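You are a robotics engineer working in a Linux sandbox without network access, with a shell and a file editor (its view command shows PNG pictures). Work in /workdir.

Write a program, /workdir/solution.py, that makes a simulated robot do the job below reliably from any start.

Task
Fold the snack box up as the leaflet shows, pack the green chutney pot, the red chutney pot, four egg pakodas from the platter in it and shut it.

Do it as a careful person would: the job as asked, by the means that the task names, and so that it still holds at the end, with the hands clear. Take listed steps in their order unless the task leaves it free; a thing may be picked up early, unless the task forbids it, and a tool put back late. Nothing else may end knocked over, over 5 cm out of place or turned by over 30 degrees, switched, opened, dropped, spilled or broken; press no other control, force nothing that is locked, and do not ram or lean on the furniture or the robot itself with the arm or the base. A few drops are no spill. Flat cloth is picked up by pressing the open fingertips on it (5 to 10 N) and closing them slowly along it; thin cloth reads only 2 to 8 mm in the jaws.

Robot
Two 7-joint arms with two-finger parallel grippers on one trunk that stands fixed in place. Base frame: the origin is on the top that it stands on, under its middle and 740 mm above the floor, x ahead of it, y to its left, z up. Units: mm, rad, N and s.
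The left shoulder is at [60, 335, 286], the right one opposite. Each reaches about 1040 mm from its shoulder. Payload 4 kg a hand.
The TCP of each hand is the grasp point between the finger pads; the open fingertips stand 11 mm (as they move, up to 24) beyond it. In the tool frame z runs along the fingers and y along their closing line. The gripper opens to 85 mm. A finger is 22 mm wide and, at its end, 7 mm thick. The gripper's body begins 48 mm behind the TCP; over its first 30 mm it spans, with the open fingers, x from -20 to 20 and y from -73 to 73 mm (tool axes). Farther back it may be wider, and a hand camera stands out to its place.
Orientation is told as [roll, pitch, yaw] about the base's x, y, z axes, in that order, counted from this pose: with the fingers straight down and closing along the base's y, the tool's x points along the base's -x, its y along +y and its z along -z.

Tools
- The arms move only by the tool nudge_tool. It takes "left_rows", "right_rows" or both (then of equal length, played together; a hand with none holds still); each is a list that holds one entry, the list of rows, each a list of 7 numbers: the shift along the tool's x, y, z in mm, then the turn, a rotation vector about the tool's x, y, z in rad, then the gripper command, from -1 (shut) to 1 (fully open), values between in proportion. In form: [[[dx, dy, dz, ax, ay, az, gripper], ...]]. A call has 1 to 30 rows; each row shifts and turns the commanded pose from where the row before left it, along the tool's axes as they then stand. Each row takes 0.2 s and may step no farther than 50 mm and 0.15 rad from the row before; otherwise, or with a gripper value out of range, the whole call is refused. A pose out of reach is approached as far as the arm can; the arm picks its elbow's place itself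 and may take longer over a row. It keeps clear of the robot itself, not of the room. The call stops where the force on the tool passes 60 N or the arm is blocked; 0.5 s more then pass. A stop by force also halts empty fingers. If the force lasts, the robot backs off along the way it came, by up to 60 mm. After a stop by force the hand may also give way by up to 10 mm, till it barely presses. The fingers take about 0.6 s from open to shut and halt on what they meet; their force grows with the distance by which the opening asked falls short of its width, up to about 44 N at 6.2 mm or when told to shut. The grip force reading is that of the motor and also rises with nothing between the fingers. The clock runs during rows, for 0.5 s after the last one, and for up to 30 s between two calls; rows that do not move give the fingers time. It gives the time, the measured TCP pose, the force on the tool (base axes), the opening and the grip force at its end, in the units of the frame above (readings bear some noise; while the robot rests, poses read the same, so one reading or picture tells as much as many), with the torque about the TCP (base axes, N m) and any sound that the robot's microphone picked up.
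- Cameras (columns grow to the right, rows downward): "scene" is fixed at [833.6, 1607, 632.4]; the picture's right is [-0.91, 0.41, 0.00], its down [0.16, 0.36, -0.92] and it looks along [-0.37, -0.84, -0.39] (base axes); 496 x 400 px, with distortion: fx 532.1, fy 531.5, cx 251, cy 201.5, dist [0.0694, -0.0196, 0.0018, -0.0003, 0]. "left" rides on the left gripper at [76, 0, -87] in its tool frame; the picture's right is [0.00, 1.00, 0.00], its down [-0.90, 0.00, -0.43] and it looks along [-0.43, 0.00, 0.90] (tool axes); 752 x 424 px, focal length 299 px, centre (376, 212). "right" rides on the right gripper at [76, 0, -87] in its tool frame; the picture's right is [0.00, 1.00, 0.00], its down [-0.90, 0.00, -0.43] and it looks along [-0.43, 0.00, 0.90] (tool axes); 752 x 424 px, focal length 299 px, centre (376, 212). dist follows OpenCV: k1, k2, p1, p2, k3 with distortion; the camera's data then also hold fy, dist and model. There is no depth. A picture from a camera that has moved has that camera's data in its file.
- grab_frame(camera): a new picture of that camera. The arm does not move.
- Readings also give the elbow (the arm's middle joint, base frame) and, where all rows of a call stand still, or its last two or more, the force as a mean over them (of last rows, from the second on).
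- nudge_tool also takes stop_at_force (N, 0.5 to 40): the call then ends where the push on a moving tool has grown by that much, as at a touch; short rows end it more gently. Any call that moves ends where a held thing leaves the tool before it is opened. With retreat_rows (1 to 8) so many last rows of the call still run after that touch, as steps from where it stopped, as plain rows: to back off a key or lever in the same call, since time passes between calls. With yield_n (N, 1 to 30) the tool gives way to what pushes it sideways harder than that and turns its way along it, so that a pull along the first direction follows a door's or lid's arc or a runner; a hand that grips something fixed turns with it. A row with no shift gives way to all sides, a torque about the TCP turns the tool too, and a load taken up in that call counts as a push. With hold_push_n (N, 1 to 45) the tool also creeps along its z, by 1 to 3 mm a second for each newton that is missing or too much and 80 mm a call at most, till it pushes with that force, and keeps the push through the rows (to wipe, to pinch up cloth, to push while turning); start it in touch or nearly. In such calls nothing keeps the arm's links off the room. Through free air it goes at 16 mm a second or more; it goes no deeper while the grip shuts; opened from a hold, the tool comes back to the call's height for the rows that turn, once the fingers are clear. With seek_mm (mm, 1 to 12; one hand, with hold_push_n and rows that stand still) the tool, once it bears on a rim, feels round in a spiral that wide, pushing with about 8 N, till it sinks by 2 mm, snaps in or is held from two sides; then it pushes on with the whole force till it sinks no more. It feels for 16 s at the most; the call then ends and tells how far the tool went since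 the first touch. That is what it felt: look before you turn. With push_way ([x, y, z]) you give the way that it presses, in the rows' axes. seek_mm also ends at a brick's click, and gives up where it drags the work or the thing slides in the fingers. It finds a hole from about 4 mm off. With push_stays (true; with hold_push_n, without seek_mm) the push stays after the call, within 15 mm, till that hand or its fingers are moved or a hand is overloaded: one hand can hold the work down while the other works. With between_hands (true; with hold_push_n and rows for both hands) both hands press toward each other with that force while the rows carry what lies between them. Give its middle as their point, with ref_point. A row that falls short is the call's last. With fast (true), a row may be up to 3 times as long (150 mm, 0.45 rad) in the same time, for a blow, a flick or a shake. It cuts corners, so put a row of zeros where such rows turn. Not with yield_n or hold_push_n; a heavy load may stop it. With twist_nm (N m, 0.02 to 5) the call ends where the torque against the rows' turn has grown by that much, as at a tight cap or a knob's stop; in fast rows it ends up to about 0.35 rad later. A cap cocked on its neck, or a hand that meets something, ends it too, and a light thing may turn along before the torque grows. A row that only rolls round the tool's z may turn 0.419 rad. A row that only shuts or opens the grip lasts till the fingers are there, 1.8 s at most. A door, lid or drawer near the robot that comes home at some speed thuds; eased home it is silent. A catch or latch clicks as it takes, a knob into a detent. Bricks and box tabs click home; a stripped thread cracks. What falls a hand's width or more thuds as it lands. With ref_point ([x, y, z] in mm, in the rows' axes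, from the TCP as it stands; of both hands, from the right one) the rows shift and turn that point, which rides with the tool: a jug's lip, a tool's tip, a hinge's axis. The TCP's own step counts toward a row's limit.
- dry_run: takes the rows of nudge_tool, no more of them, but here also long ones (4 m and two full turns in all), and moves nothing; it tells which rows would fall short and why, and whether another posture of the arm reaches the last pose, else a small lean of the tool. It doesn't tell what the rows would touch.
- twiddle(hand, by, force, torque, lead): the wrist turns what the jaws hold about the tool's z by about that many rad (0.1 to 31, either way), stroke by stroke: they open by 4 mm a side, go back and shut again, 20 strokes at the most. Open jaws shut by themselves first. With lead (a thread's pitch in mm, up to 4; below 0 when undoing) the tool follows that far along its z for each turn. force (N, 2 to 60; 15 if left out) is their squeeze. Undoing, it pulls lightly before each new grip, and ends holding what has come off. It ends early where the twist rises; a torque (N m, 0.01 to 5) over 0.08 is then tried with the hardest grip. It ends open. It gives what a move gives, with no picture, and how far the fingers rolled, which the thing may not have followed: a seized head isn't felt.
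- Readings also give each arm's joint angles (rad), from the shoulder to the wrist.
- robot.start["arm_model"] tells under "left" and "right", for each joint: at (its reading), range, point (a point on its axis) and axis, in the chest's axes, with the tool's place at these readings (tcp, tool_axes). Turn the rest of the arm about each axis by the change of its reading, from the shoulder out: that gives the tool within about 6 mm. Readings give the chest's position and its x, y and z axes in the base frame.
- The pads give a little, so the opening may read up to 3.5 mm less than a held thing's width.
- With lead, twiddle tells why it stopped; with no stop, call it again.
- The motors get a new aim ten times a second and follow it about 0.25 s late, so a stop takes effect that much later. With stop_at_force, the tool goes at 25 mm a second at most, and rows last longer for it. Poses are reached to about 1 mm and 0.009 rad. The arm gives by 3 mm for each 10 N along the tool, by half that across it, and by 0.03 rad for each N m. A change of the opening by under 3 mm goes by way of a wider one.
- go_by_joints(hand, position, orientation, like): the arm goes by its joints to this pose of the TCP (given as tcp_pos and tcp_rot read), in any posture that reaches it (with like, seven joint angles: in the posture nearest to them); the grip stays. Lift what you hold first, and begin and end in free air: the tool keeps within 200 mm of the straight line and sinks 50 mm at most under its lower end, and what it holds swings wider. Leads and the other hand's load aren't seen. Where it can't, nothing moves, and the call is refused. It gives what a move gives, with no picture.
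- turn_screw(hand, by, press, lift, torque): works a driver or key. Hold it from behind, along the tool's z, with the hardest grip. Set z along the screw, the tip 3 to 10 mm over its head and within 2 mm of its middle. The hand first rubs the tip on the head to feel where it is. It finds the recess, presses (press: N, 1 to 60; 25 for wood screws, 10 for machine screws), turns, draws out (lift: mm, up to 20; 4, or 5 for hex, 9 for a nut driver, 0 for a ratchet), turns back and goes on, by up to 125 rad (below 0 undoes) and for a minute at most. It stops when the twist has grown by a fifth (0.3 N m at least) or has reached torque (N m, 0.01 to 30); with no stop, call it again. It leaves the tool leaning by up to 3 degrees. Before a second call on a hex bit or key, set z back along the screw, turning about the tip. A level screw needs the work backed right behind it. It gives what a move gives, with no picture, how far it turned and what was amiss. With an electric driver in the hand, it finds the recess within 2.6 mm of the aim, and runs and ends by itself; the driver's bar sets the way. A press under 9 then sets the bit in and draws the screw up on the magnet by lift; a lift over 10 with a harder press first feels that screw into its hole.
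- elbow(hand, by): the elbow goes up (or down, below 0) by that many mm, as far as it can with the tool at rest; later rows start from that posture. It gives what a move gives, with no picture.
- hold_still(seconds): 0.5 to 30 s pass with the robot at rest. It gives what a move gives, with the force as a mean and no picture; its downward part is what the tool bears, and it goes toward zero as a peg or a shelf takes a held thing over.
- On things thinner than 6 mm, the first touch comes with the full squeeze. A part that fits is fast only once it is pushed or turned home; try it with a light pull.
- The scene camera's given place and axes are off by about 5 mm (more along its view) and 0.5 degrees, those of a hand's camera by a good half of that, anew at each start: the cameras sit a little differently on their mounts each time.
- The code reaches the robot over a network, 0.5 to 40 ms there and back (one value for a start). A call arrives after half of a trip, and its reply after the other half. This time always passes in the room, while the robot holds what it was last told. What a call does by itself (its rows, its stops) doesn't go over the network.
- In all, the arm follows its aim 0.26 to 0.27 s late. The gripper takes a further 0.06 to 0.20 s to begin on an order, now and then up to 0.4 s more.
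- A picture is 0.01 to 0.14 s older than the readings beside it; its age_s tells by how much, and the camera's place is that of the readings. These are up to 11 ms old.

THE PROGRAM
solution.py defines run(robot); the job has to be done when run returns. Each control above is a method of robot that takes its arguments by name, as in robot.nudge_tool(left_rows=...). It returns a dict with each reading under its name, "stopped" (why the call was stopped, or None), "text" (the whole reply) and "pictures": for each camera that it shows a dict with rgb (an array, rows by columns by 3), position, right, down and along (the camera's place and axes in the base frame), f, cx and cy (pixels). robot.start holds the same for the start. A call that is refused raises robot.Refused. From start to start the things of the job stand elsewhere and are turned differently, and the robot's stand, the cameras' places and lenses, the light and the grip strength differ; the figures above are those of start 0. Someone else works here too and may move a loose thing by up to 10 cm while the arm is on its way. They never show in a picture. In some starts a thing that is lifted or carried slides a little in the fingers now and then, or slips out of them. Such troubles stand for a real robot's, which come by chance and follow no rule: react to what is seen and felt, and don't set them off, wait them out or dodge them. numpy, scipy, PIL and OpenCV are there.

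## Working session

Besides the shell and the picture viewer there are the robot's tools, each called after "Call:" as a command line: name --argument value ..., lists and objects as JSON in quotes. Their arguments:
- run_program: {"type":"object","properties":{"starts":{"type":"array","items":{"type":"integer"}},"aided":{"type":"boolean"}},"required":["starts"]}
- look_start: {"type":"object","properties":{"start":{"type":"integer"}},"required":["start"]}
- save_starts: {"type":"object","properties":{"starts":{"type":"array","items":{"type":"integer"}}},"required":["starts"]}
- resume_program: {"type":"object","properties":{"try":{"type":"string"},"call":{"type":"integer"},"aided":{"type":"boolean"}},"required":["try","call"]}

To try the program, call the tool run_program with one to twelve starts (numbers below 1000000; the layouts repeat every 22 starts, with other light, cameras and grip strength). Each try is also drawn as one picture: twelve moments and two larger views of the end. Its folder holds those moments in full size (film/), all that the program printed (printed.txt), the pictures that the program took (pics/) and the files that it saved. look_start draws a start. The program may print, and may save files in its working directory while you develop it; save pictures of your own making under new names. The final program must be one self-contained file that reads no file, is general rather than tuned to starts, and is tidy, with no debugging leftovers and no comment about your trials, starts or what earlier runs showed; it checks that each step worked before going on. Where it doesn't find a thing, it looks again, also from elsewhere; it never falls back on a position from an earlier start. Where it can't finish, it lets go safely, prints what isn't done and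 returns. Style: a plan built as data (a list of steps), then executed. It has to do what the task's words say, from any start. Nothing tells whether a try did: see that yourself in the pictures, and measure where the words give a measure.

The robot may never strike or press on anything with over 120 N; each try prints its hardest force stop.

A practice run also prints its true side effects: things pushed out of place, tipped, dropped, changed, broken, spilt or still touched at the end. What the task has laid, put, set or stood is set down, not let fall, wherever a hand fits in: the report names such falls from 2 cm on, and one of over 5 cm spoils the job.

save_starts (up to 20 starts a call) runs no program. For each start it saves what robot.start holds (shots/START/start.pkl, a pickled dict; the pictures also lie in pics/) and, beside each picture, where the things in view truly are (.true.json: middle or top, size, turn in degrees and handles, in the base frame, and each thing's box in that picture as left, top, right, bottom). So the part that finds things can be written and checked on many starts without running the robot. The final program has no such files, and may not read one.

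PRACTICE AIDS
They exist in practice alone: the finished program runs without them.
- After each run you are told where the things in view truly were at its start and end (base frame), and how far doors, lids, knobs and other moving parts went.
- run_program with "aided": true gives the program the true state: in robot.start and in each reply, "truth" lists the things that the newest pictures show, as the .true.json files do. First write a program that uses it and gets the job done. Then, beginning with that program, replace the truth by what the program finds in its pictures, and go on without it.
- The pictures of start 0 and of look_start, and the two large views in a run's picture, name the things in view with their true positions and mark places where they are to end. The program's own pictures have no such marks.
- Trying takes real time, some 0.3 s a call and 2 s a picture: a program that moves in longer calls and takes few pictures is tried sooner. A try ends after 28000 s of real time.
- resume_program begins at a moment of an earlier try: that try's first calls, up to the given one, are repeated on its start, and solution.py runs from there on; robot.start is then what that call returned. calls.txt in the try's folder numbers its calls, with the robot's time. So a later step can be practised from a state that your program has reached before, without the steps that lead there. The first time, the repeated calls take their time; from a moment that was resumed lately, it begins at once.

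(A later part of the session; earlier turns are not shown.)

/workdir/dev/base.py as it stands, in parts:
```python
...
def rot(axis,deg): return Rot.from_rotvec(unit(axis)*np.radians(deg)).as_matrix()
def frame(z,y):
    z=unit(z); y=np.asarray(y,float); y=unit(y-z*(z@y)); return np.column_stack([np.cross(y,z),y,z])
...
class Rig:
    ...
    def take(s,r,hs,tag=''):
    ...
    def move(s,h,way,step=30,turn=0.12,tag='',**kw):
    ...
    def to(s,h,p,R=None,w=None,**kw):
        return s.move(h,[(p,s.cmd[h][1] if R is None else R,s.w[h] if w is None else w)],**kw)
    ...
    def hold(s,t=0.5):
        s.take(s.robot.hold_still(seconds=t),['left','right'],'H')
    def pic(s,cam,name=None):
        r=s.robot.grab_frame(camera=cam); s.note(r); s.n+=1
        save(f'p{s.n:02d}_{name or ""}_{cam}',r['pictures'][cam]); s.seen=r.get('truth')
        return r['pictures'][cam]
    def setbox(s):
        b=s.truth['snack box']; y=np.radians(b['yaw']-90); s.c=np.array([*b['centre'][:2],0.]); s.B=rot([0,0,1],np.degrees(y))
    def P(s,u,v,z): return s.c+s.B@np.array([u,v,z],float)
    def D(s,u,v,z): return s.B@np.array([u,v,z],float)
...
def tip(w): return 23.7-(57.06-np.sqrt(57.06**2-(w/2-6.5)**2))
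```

View /workdir/dev/sheet.png

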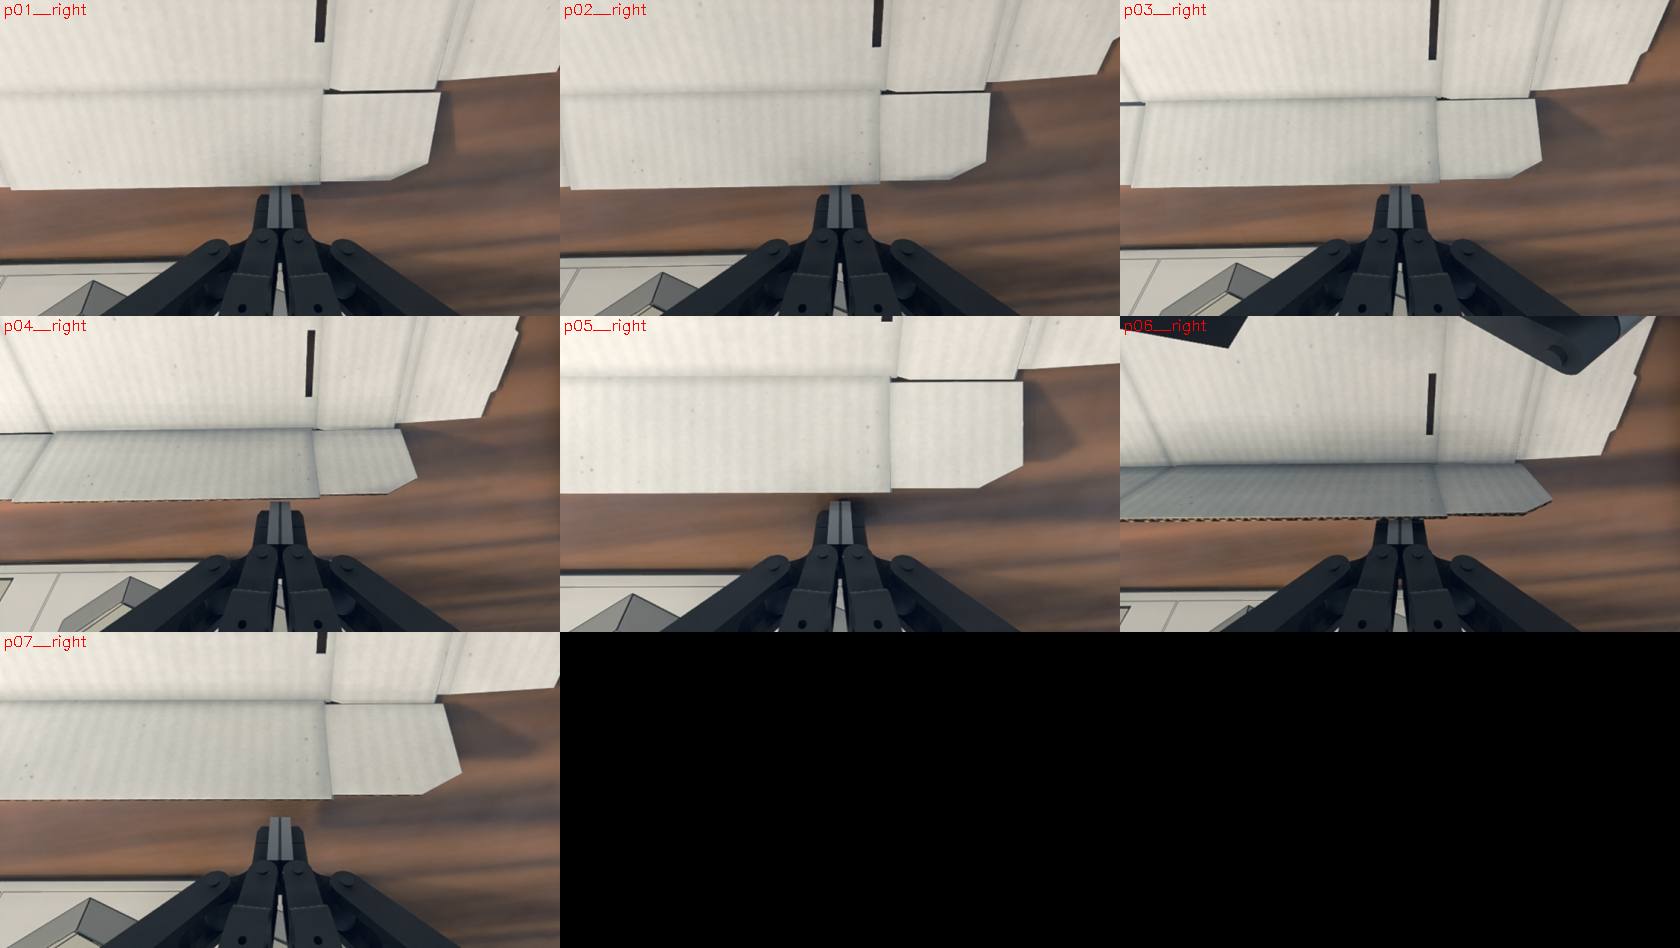

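```bash
cd /workdir; tail -8 runs/013_start4/calls.txt; cat > solution.py <<'E'
import sys,os
sys.path.insert(0,'/workdir/dev')
from base import *
def run(robot):
    g=Rig(robot); g.truth['snack box']={'centre':[160,-58,2],'yaw':170}; g.setbox(); L='left'; Rr='right'
    RL=frame([0,0,-1],g.D(1,-0.3,0))
    g.to(L,g.P(70,20,50)); g.to(L,g.P(45,50,25),RL,85)
    g.to(L,g.P(45,50,13.5),step=4)
    g.take(robot.nudge_tool(left_rows=[[[0,0,0,0,0,0,1]]*10],hold_push_n=30,push_stays=True),[L])
    RR=rot(g.D(1,0,0),20)@frame([0,0,-1],g.D(1,0,0))
    def pose(v,z): return g.P(-20,v,z)-RR@np.array([11,0,tip(0)]),RR,0
    arc=lambda r,a:(-86.5-r*np.cos(np.radians(a))-1.6*np.sin(np.radians(a)),1.6+r*np.sin(np.radians(a))-1.6*np.cos(np.radians(a)))
    g.move(Rr,[pose(-150,14)])
    def rep(t):
        g.pic(Rr); print('  >>',t,g.truth['snack box left side']['now'])
    a0=35
    for a,t in ((110,0),(110,20),(135,0),(155,0),(175,0)):
        g.move(Rr,[pose(*arc(44,b)) for b in np.linspace(a0,a,10)]+[pose(*arc(44,a))]*3)
        rep('held')
        if t: g.hold(t)
        a0=max(35,a-70)
        g.move(Rr,[pose(*arc(44,b)) for b in np.linspace(a,a0,6)[1:]])
        rep('free')
    g.hold(20); rep('20 s')
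E
```

```text
18 42.5 s nudge_tool
19 42.5 s grab_frame
20 46.3 s nudge_tool
21 48.8 s hold_still
22 48.8 s grab_frame
23 51.0 s nudge_tool
24 51.0 s grab_frame
25 53.9 s nudge_tool
```

```bash
cd /workdir; ls; ls runs; cat solution.py; cat dev/base.py; cat dev/kin.py
```

```text
dev
pics
runs
shots
solution.py
start0
003_start0
004_start0
005_start22
006_start22
007_start4
008_start4
009_start4
010_start4
011_start4
012_start4
013_start4
import sys,os
sys.path.insert(0,'/workdir/dev')
from base import *
def run(robot):
    g=Rig(robot); g.truth['snack box']={'centre':[160,-58,2],'yaw':170}; g.setbox(); L='left'; Rr='right'
    RL=frame([0,0,-1],g.D(1,-0.3,0))
    g.to(L,g.P(70,20,50)); g.to(L,g.P(45,50,25),RL,85)
    g.to(L,g.P(45,50,13.5),step=4)
    g.take(robot.nudge_tool(left_rows=[[[0,0,0,0,0,0,1]]*10],hold_push_n=30,push_stays=True),[L])
    RR=rot(g.D(1,0,0),20)@frame([0,0,-1],g.D(1,0,0))
    def pose(v,z): return g.P(-20,v,z)-RR@np.array([11,0,tip(0)]),RR,0
    arc=lambda r,a:(-86.5-r*np.cos(np.radians(a))-1.6*np.sin(np.radians(a)),1.6+r*np.sin(np.radians(a))-1.6*np.cos(np.radians(a)))
    g.move(Rr,[pose(-150,14)])
    def rep(t):
        g.pic(Rr); print('  >>',t,g.truth['snack box left side']['now'])
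    a0=35
    for a,t in ((110,0),(110,20),(135,0),(155,0),(175,0)):
        g.move(Rr,[pose(*arc(44,b)) for b in np.linspace(a0,a,10)]+[pose(*arc(44,a))]*3)
        rep('held')
        if t: g.hold(t)
        a0=max(35,a-70)
        g.move(Rr,[pose(*arc(44,b)) for b in np.linspace(a,a0,6)[1:]])
        rep('free')
    g.hold(20); rep('20 s')
import numpy as np, cv2, time, pickle, os
from scipy.spatial.transform import Rotation as Rot
R0=np.diag([-1.,1,-1])
def rpy2R(r): return Rot.from_euler('xyz',r).as_matrix()@R0
def R2rpy(R): return Rot.from_matrix(R@R0.T).as_euler('xyz')
def unit(v):
    v=np.asarray(v,float); return v/np.linalg.norm(v)
CAMP=np.array([76.,0,-87]); CAMR=np.array([[0,1,0],[-0.903,0,-0.4294],[-0.4294,0,0.903]]).T
def look_pose(eye,target,down):
    a=unit(np.array(target,float)-eye); d=np.array(down,float); d=unit(d-a*(a@d)); r=np.cross(d,a)
    R=np.column_stack([r,d,a])@CAMR.T
    R=Rot.from_matrix(R).as_matrix()
    return np.array(eye,float)-R@CAMP,R
def save(name,pic):
    cv2.imwrite(name+'.png',pic['rgb'][:,:,::-1])
    pickle.dump(pic,open(name+'.pkl','wb'))
def project(pic,P):
    P=np.asarray(P,float); d=P-np.asarray(pic['position'])
    z=d@np.asarray(pic['along']); zz=np.where(z>1e-3,z,np.nan)
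    x=d@np.asarray(pic['right'])/zz; y=d@np.asarray(pic['down'])/zz
    if 'dist' in pic:
        k1,k2,p1,p2,k3=pic['dist']; r2=x*x+y*y; g=1+k1*r2+k2*r2**2+k3*r2**3
        bad=r2>1.2
        x,y=x*g+2*p1*x*y+p2*(r2+2*x*x), y*g+p1*(r2+2*y*y)+2*p2*x*y
        x=np.where(bad,np.nan,x)
    return np.stack([pic['cx']+pic['f']*x,pic['cy']+pic.get('fy',pic['f'])*y],-1)
def rectify(pic,origin,ex,ey,w,h):
    i,j=np.meshgrid(np.arange(w),np.arange(h))
    P=np.asarray(origin,float)+i[...,None]*np.asarray(ex,float)+j[...,None]*np.asarray(ey,float)
    uv=np.nan_to_num(project(pic,P),nan=-99).astype(np.float32)
    return cv2.remap(pic['rgb'],uv[...,0]-0.5,uv[...,1]-0.5,cv2.INTER_CUBIC)
np.set_printoptions(precision=1,suppress=True,linewidth=200)
def rot(axis,deg): return Rot.from_rotvec(unit(axis)*np.radians(deg)).as_matrix()
def frame(z,y):
    z=unit(z); y=np.asarray(y,float); y=unit(y-z*(z@y)); return np.column_stack([np.cross(y,z),y,z])
def gcmd(w): return float(np.clip(w/85*2-1,-1,1))
class Rig:
    def __init__(s,robot):
        s.robot=robot; s.r=dict(robot.start); s.w={}; s.cmd={}; s.truth={}; s.n=0; s.verbose=True
        if 'left_tcp_pos' not in s.r: s.r.update(robot.hold_still(seconds=0.5))
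        for h in('left','right'):
            s.w[h]=85 if s.r[h+'_opening']>83 else (0 if s.r[h+'_opening']<6 else s.r[h+'_opening']); s.cmd[h]=s.pose(h)
        s.note(robot.start)
        from kin import Chain
        st=robot.start if 'arm_model' in robot.start else pickle.load(open('/workdir/shots/0/start.pkl','rb'))
        s.ch={h:Chain(st,h) for h in('left','right')}
    def note(s,r):
        t=r.get('truth')
        if t:
            if isinstance(t,dict): t=t.get('things',t)
            for x in t: s.truth[x['name']]=x
    def pose(s,h): return np.array(s.r[h+'_tcp_pos'],float),rpy2R(s.r[h+'_tcp_rot'])
    def force(s,h): return np.array(s.r[h+'_ft_force'],float)
    def take(s,r,hs,tag=''):
        s.r.update({k:v for k,v in r.items() if k!='pictures'}); s.note(r)
        if s.verbose:
            for h in hs:
                p,R=s.pose(h); e=p-s.cmd[h][0]; a=np.degrees(Rot.from_matrix(R@s.cmd[h][1].T).magnitude())
                F=s.force(h)
                if hasattr(s,'B'): p=s.B.T@(p-s.c); e=s.B.T@e; F=s.B.T@F
                print(f"{tag} t{r['clock']} {h[0]} p{p} e{e} a{a:.1f} F{F} w{r[h+'_opening']} g{r[h+'_finger_force']}",(r['stopped'] or '')[:60], *[l[:150] for l in r['text'].split('\n') if not l.startswith(('left_','right_','clock','chest','stopped','left joints','right joints'))],f'[{time.time()-T0:.0f}]')
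        if any(k in r['text'] for k in('out of reach','blocked','leant')): print(r['text']); raise SystemExit
    def joints(s,h,p,R,like=None):
        if like is None:
            like,ok,m=s.ch[h].solve(np.array(p,float),R); print('   like',like.round(2).tolist(),ok,m.min().round(2))
        kw={} if like is None else {'like':[float(x) for x in like]}
        r=s.robot.go_by_joints(hand=h,position=[float(x) for x in p],orientation=[float(x) for x in R2rpy(R)],**kw)
        s.cmd[h]=(np.array(p,float),R); s.take(r,[h],'J')
    def rows(s,h,way,step,turn,start=None):
        p,R=start or s.cmd[h]; out=[]; w=s.w[h]
        for t in way:
            q,Q=np.asarray(t[0],float),t[1]; w1=t[2] if len(t)>2 else w
            rv=Rot.from_matrix(R.T@Q).as_rotvec()
            n=max(1,int(np.ceil(max(np.linalg.norm(q-p)/step,np.linalg.norm(rv)/turn)-1e-6)))
            d=(q-p)/n
            for i in range(n):
                out.append([*map(float,R.T@d),*map(float,rv/n),gcmd(w+(w1-w)*(i+1)/n)]); R=R@Rot.from_rotvec(rv/n).as_matrix()
            p,R,w=q,Q,w1
        return out,(p,R),w
    def move(s,h,way,step=30,turn=0.12,tag='',**kw):
        p0=s.cmd[h][0]; rows,end,w=s.rows(h,way,step,turn); s.cmd[h]=end; s.w[h]=w
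        for i in range(0,len(rows),30):
            r=s.robot.nudge_tool(**{h+'_rows':[rows[i:i+30]]},**kw)
            if r['stopped']: break
        if r['stopped'] or 'hold_push_n' in kw:
            q=np.array(r[h+'_tcp_pos'])
            if len(way)==1 and 'stop_at_force' in kw:
                d=unit(end[0]-p0); s.cmd[h]=(p0+d*(d@(q-p0)),end[1])
            else: s.cmd[h]=(q,rpy2R(r[h+'_tcp_rot']))
        s.take(r,[h],tag); return r
    def to(s,h,p,R=None,w=None,**kw):
        return s.move(h,[(p,s.cmd[h][1] if R is None else R,s.w[h] if w is None else w)],**kw)
    def grip(s,h,w,n=3):
        s.w[h]=w
        r=s.robot.nudge_tool(**{h+'_rows':[[[0,0,0,0,0,0,gcmd(w)]]*n]}); s.take(r,[h],'G')
    def hold(s,t=0.5):
        s.take(s.robot.hold_still(seconds=t),['left','right'],'H')
    def pic(s,cam,name=None):
        r=s.robot.grab_frame(camera=cam); s.note(r); s.n+=1
        save(f'p{s.n:02d}_{name or ""}_{cam}',r['pictures'][cam]); s.seen=r.get('truth')
        return r['pictures'][cam]
    def setbox(s):
        b=s.truth['snack box']; y=np.radians(b['yaw']-90); s.c=np.array([*b['centre'][:2],0.]); s.B=rot([0,0,1],np.degrees(y))
    def P(s,u,v,z): return s.c+s.B@np.array([u,v,z],float)
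    def D(s,u,v,z): return s.B@np.array([u,v,z],float)
    def report(s,tag=''):
        t=s.seen or []
        if isinstance(t,dict): t=t['things']
        print('  ##',tag,' | '.join(f"{x['name'][10:]} {x['now']:.0f}" for x in t if 'now' in x),[ (x['centre'],x['yaw'],x['tilt']) for x in t if x['name']=='snack box'])

T0=time.time()
def tip(w): return 23.7-(57.06-np.sqrt(57.06**2-(w/2-6.5)**2))
import numpy as np
from scipy.spatial.transform import Rotation as Rot
def skew(a): return np.array([[0,-a[2],a[1]],[a[2],0,-a[0]],[-a[1],a[0],0]])
class Chain:
    def __init__(s,start,hand):
        m=start['arm_model'][hand]; c=np.array(start['chest position'],float)
        s.at=np.array(m['at']); s.lim=np.array(m['range']); s.pt=np.array(m['point'])+c
        s.ax=np.array(m['axis']); s.ax/=np.linalg.norm(s.ax,axis=1)[:,None]
        s.tcp=np.array(m['tcp'])+c; s.R=Rot.from_matrix(np.array(m['tool_axes']).T).as_matrix()
        s.K=[skew(a) for a in s.ax]; s.K2=[k@k for k in s.K]
    def fk(s,q):
        R=np.eye(3); t=np.zeros(3); P=[]; A=[]
        for i in range(7):
            P.append(R@s.pt[i]+t); A.append(R@s.ax[i]); d=q[i]-s.at[i]
            Q=np.eye(3)+np.sin(d)*s.K[i]+(1-np.cos(d))*s.K2[i]
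            t=t+R@(s.pt[i]-Q@s.pt[i]); R=R@Q
        return R@s.tcp+t,R@s.R,np.array(P),np.array(A)
    def ik(s,p,R,q0,n=40):
        q=np.array(q0,float)
        for _ in range(n):
            t,Q,P,A=s.fk(q)
            e=np.r_[(p-t)/300,Rot.from_matrix(R@Q.T).as_rotvec()]
            J=np.vstack([np.cross(A,t-P).T/300,A.T])
            Ji=J.T@np.linalg.inv(J@J.T+1e-4*np.eye(6))
            g=np.zeros(7); g[2]=-q[2]
            dq=Ji@e+0.7*(np.eye(7)-Ji@J)@g
            q+=dq*min(1,0.6/max(1e-9,np.abs(dq).max()))
            if np.abs(dq).max()<2e-3: break
        q=(q+np.pi)%(2*np.pi)-np.pi
        return q,np.abs(e).max()<0.01, np.minimum(q-s.lim[:,0],s.lim[:,1]-q)
    def solve(s,p,R):
        w=p-309.5*R[:,2]-s.pt[1]; az=np.arctan2(w[1],w[0])
        t,_,P,_=s.fk([0,0.3,0,1.6,0,1.2,0]); 
        q0=np.array([az*s.ax[0][2],0.3,0,1.6,0,1.2,0]); 
        _,Q,_,A=s.fk(q0); q0[6]=Rot.from_matrix(R@Q.T).as_rotvec()@A[6]
        return s.ik(p,R,q0)
```

View /workdir/start0/pics/000_scene.png

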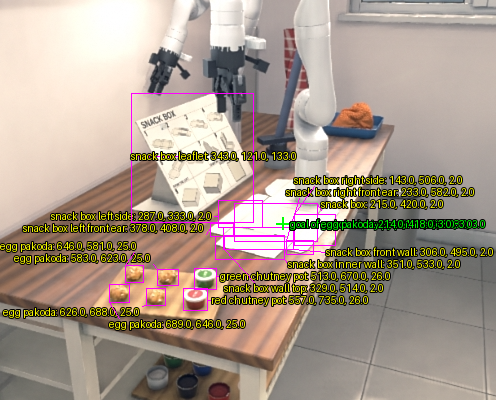

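Call:
resume_program --try "013_start4" --call 24 --aided true

```text
start 4: the program ran to its end; ended at 123 s after 28 calls; force stops 0; side effects: wj box is still touched; wj box front is still touched; wj box left side is still touched; picture: runs/014_start4/film.png
truly, at the start (base frame, mm): snack box middle [162.0, -58.0, 2.0], turned 170.0 degrees; green chutney pot middle [326.0, 332.0, 26.0], turned -70.0 degrees; snack box inside top [161.0, -60.0, 3.0], turned 170.0 degrees; red chutney pot middle [353.0, 259.0, 26.0], turned -70.0 degrees; egg pakoda middle [274.0, 230.0, 25.0], turned -40.0 degrees; egg pakoda middle [176.0, 278.0, 25.0], turned 110.0 degrees; egg pakoda middle [202.0, 204.0, 25.0], turned 180.0 degrees; egg pakoda middle [247.0, 304.0, 25.0], turned -110.0 degrees; snack box leaflet middle [448.0, -194.0, 133.0], turned -100.0 degrees; snack box left front ear middle [293.0, 38.0, 2.0], turned to -0.0 degrees (shut 90.0, open 0.0); snack box left side middle [273.0, -77.0, 2.0], turned to 0.0 degrees (shut 90.0, open 0.0); snack box front wall middle [182.0, 59.0, 2.0], turned to -0.0 degrees (shut 90.0, open 0.0); snack box wall top middle [187.0, 88.0, 2.0], turned to -0.0 degrees (shut 90.0, open 0.0); snack box inner wall middle [192.0, 117.0, 2.0], turned to -0.0 degrees (shut 90.0, open 0.0); snack box left back ear middle [253.0, -193.0, 2.0], turned to 0.0 degrees (shut 90.0, open 0.0); platter middle [266.0, 269.0, 6.0], turned -70.0 degrees
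truly, at the end (base frame, mm): snack box middle [158.0, -60.0, 2.0], turned 171.0 degrees; green chutney pot middle [326.0, 332.0, 26.0], turned -70.0 degrees; snack box inside top [158.0, -61.0, 3.0], turned 171.0 degrees; red chutney pot middle [353.0, 259.0, 26.0], turned -70.0 degrees; egg pakoda middle [274.0, 230.0, 25.0], turned -40.0 degrees; egg pakoda middle [176.0, 278.0, 25.0], turned 110.0 degrees; egg pakoda middle [247.0, 304.0, 25.0], turned -110.0 degrees; snack box left side middle [238.0, -73.0, 28.0], turned to 103.1 degrees (shut 90.0, open 0.0); snack box right side middle [47.0, -41.0, 2.0], turned to 0.1 degrees (shut 90.0, open 0.0); snack box front wall middle [178.0, 57.0, 2.0], turned to 0.0 degrees (shut 90.0, open 0.0); snack box left back ear middle [236.0, -186.0, 31.0], turned to -36.4 degrees (shut 90.0, open 0.0); snack box right front ear middle [66.0, 75.0, 2.0], turned to 0.0 degrees (shut 90.0, open 0.0); snack box wall top middle [182.0, 86.0, 2.0], turned to -0.0 degrees (shut 90.0, open 0.0); snack box left front ear middle [273.0, 35.0, 31.0], turned to -36.4 degrees (shut 90.0, open 0.0); snack box inner wall middle [187.0, 115.0, 2.0], turned to -0.0 degrees (shut 90.0, open 0.0); snack box back wall middle [139.0, -176.0, 2.0], turned to 0.1 degrees (shut 90.0, open 0.0)
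truly, parts that move: snack box left front ear turns from 90 (shut) to 0 (open) degrees: -0 at the start, -76.7 to -0 on the way, -36.4 at the end; snack box left side turns from 90 (shut) to 0 (open) degrees: 0 at the start, 0 to 160.7 on the way, 103.1 at the end; snack box front wall turns from 90 (shut) to 0 (open) degrees: -0 at the start, -0 to 0.1 on the way, 0 at the end; snack box wall top turns from 90 (shut) to 0 (open) degrees: -0 at the start, -0 to -0 on the way, -0 at the end; snack box inner wall turns from 90 (shut) to 0 (open) degrees: -0 at the start, -0 to -0 on the way, -0 at the end; snack box left back ear turns from 90 (shut) to 0 (open) degrees: 0 at the start, -76.6 to 0 on the way, -36.4 at the end; snack box back wall turns from 90 (shut) to 0 (open) degrees: -0 at the start, -0 to 0.1 on the way, 0.1 at the end; snack box left lid wing turns from 90 (shut) to 0 (open) degrees: 0 at the start, 0 to 0 on the way, 0 at the end
 t51.7 l p[71.  18.3 35.1] e[  1.   -1.7 -14.9] a0.3 F[-0.8  0.2 -0.2] w0.1 g17.5  [126]
 t53.3 l p[44.6 45.8 13.4] e[ -0.4  -4.2 -11.6] a0.5 F[ 1.  -3.1  8.1] w86.0 g0.3  [128]
 t54.4 l p[44.3 46.  12.9] e[-0.7 -4.  -0.6] a0.7 F[ 5.1 -1.8 36.2] w86.0 g1.6  [129]
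 t57.0 l p[44.3 46.  13. ] e[-0.7 -4.  -0.5] a0.7 F[ 4.6 -2.3 28.4] w86.0 g1.1  [132]
 t58.1 r p[ -19.9 -166.9   35.5] e[0.1 1.4 3.3] a0.4 F[ 0.2 -0.3 -0.9] w0.0 g18.7  [134]
 t61.2 r p[-20.  -91.5  62.8] e[-0.  -0.2  1.1] a0.4 F[ 0.1 -3.4 -0.7] w0.0 g13.3  [139]
  >> held 108.5
 t62.8 r p[ -20.6 -139.2   47.7] e[-0.6  0.4  0.9] a0.2 F[ 0.1  1.  -0.5] w0.0 g19.0  [142]
  >> free 55.0
 t66.0 r p[-20.2 -91.5  63. ] e[-0.2 -0.2  1.3] a0.2 F[-0.8 -2.8  0.5] w0.0 g12.8  [148]
  >> held 108.6
H t86.6 l p[43.8 46.3 12.9] e[-1.2 -3.7 -0.6] a0.8 F[ 4.1 -0.4 28.1] w86.4 g0.4  [190]
H t86.6 r p[-20.4 -91.1  63. ] e[-0.4  0.1  1.3] a0.2 F[-2.3 -1.2  0.6] w0.0 g13.0  [190]
 t88.1 r p[ -19.7 -140.3   46.4] e[ 0.3 -0.7 -0.4] a0.2 F[-0.  -0.4 -0.7] w0.0 g18.8  [194]
  >> free 63.8
 t91.3 r p[-20.6 -75.2  54.2] e[-0.6 -0.4  2.2] a0.3 F[ 0.8 -2.2  0.6] w0.0 g12.6  [202]
  >> held 132.1
 t92.8 r p[ -19.7 -124.5   60.8] e[0.3 0.4 1.8] a0.1 F[ 0.2 -0.5  0.2] w0.0 g18.5  [206]
  >> free 70.2
 t96.0 r p[-19.8 -68.   45.3] e[ 0.2 -2.4  5.5] a0.1 F[-0.9 -5.5 12.8] w0.0 g13.2  [218]
  >> held 146.2
 t97.7 r p[ -21.4 -109.8   65.2] e[-1.4  0.5  1.7] a0.2 F[ 0.5 -0.9  0.3] w0.0 g18.8  [224]
  >> free 84.6
 t100.9 r p[-19.5 -62.1  35.8] e[ 0.5 -1.  10.6] a0.3 F[-1.2 -3.8 26.3] w0.0 g13.1  [231]
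  >> held 160.7
 t102.5 r p[-19.9 -95.3  64.9] e[ 0.1 -0.3  2.2] a0.2 F[1.1 0.5 0.7] w0.0 g12.7  [238]
  >> free 102.7
H t123.0 l p[43.5 46.5 12.8] e[-1.5 -3.5 -0.7] a0.8 F[ 3.8 -1.  28.7] w86.4 g1.2  [283]
H t123.0 r p[-20.  -94.9  64.9] e[-0.   0.1  2.2] a0.2 F[-0.4 -1.   0.7] w0.0 g12.6  [283]
  >> 20 s 103.1
```

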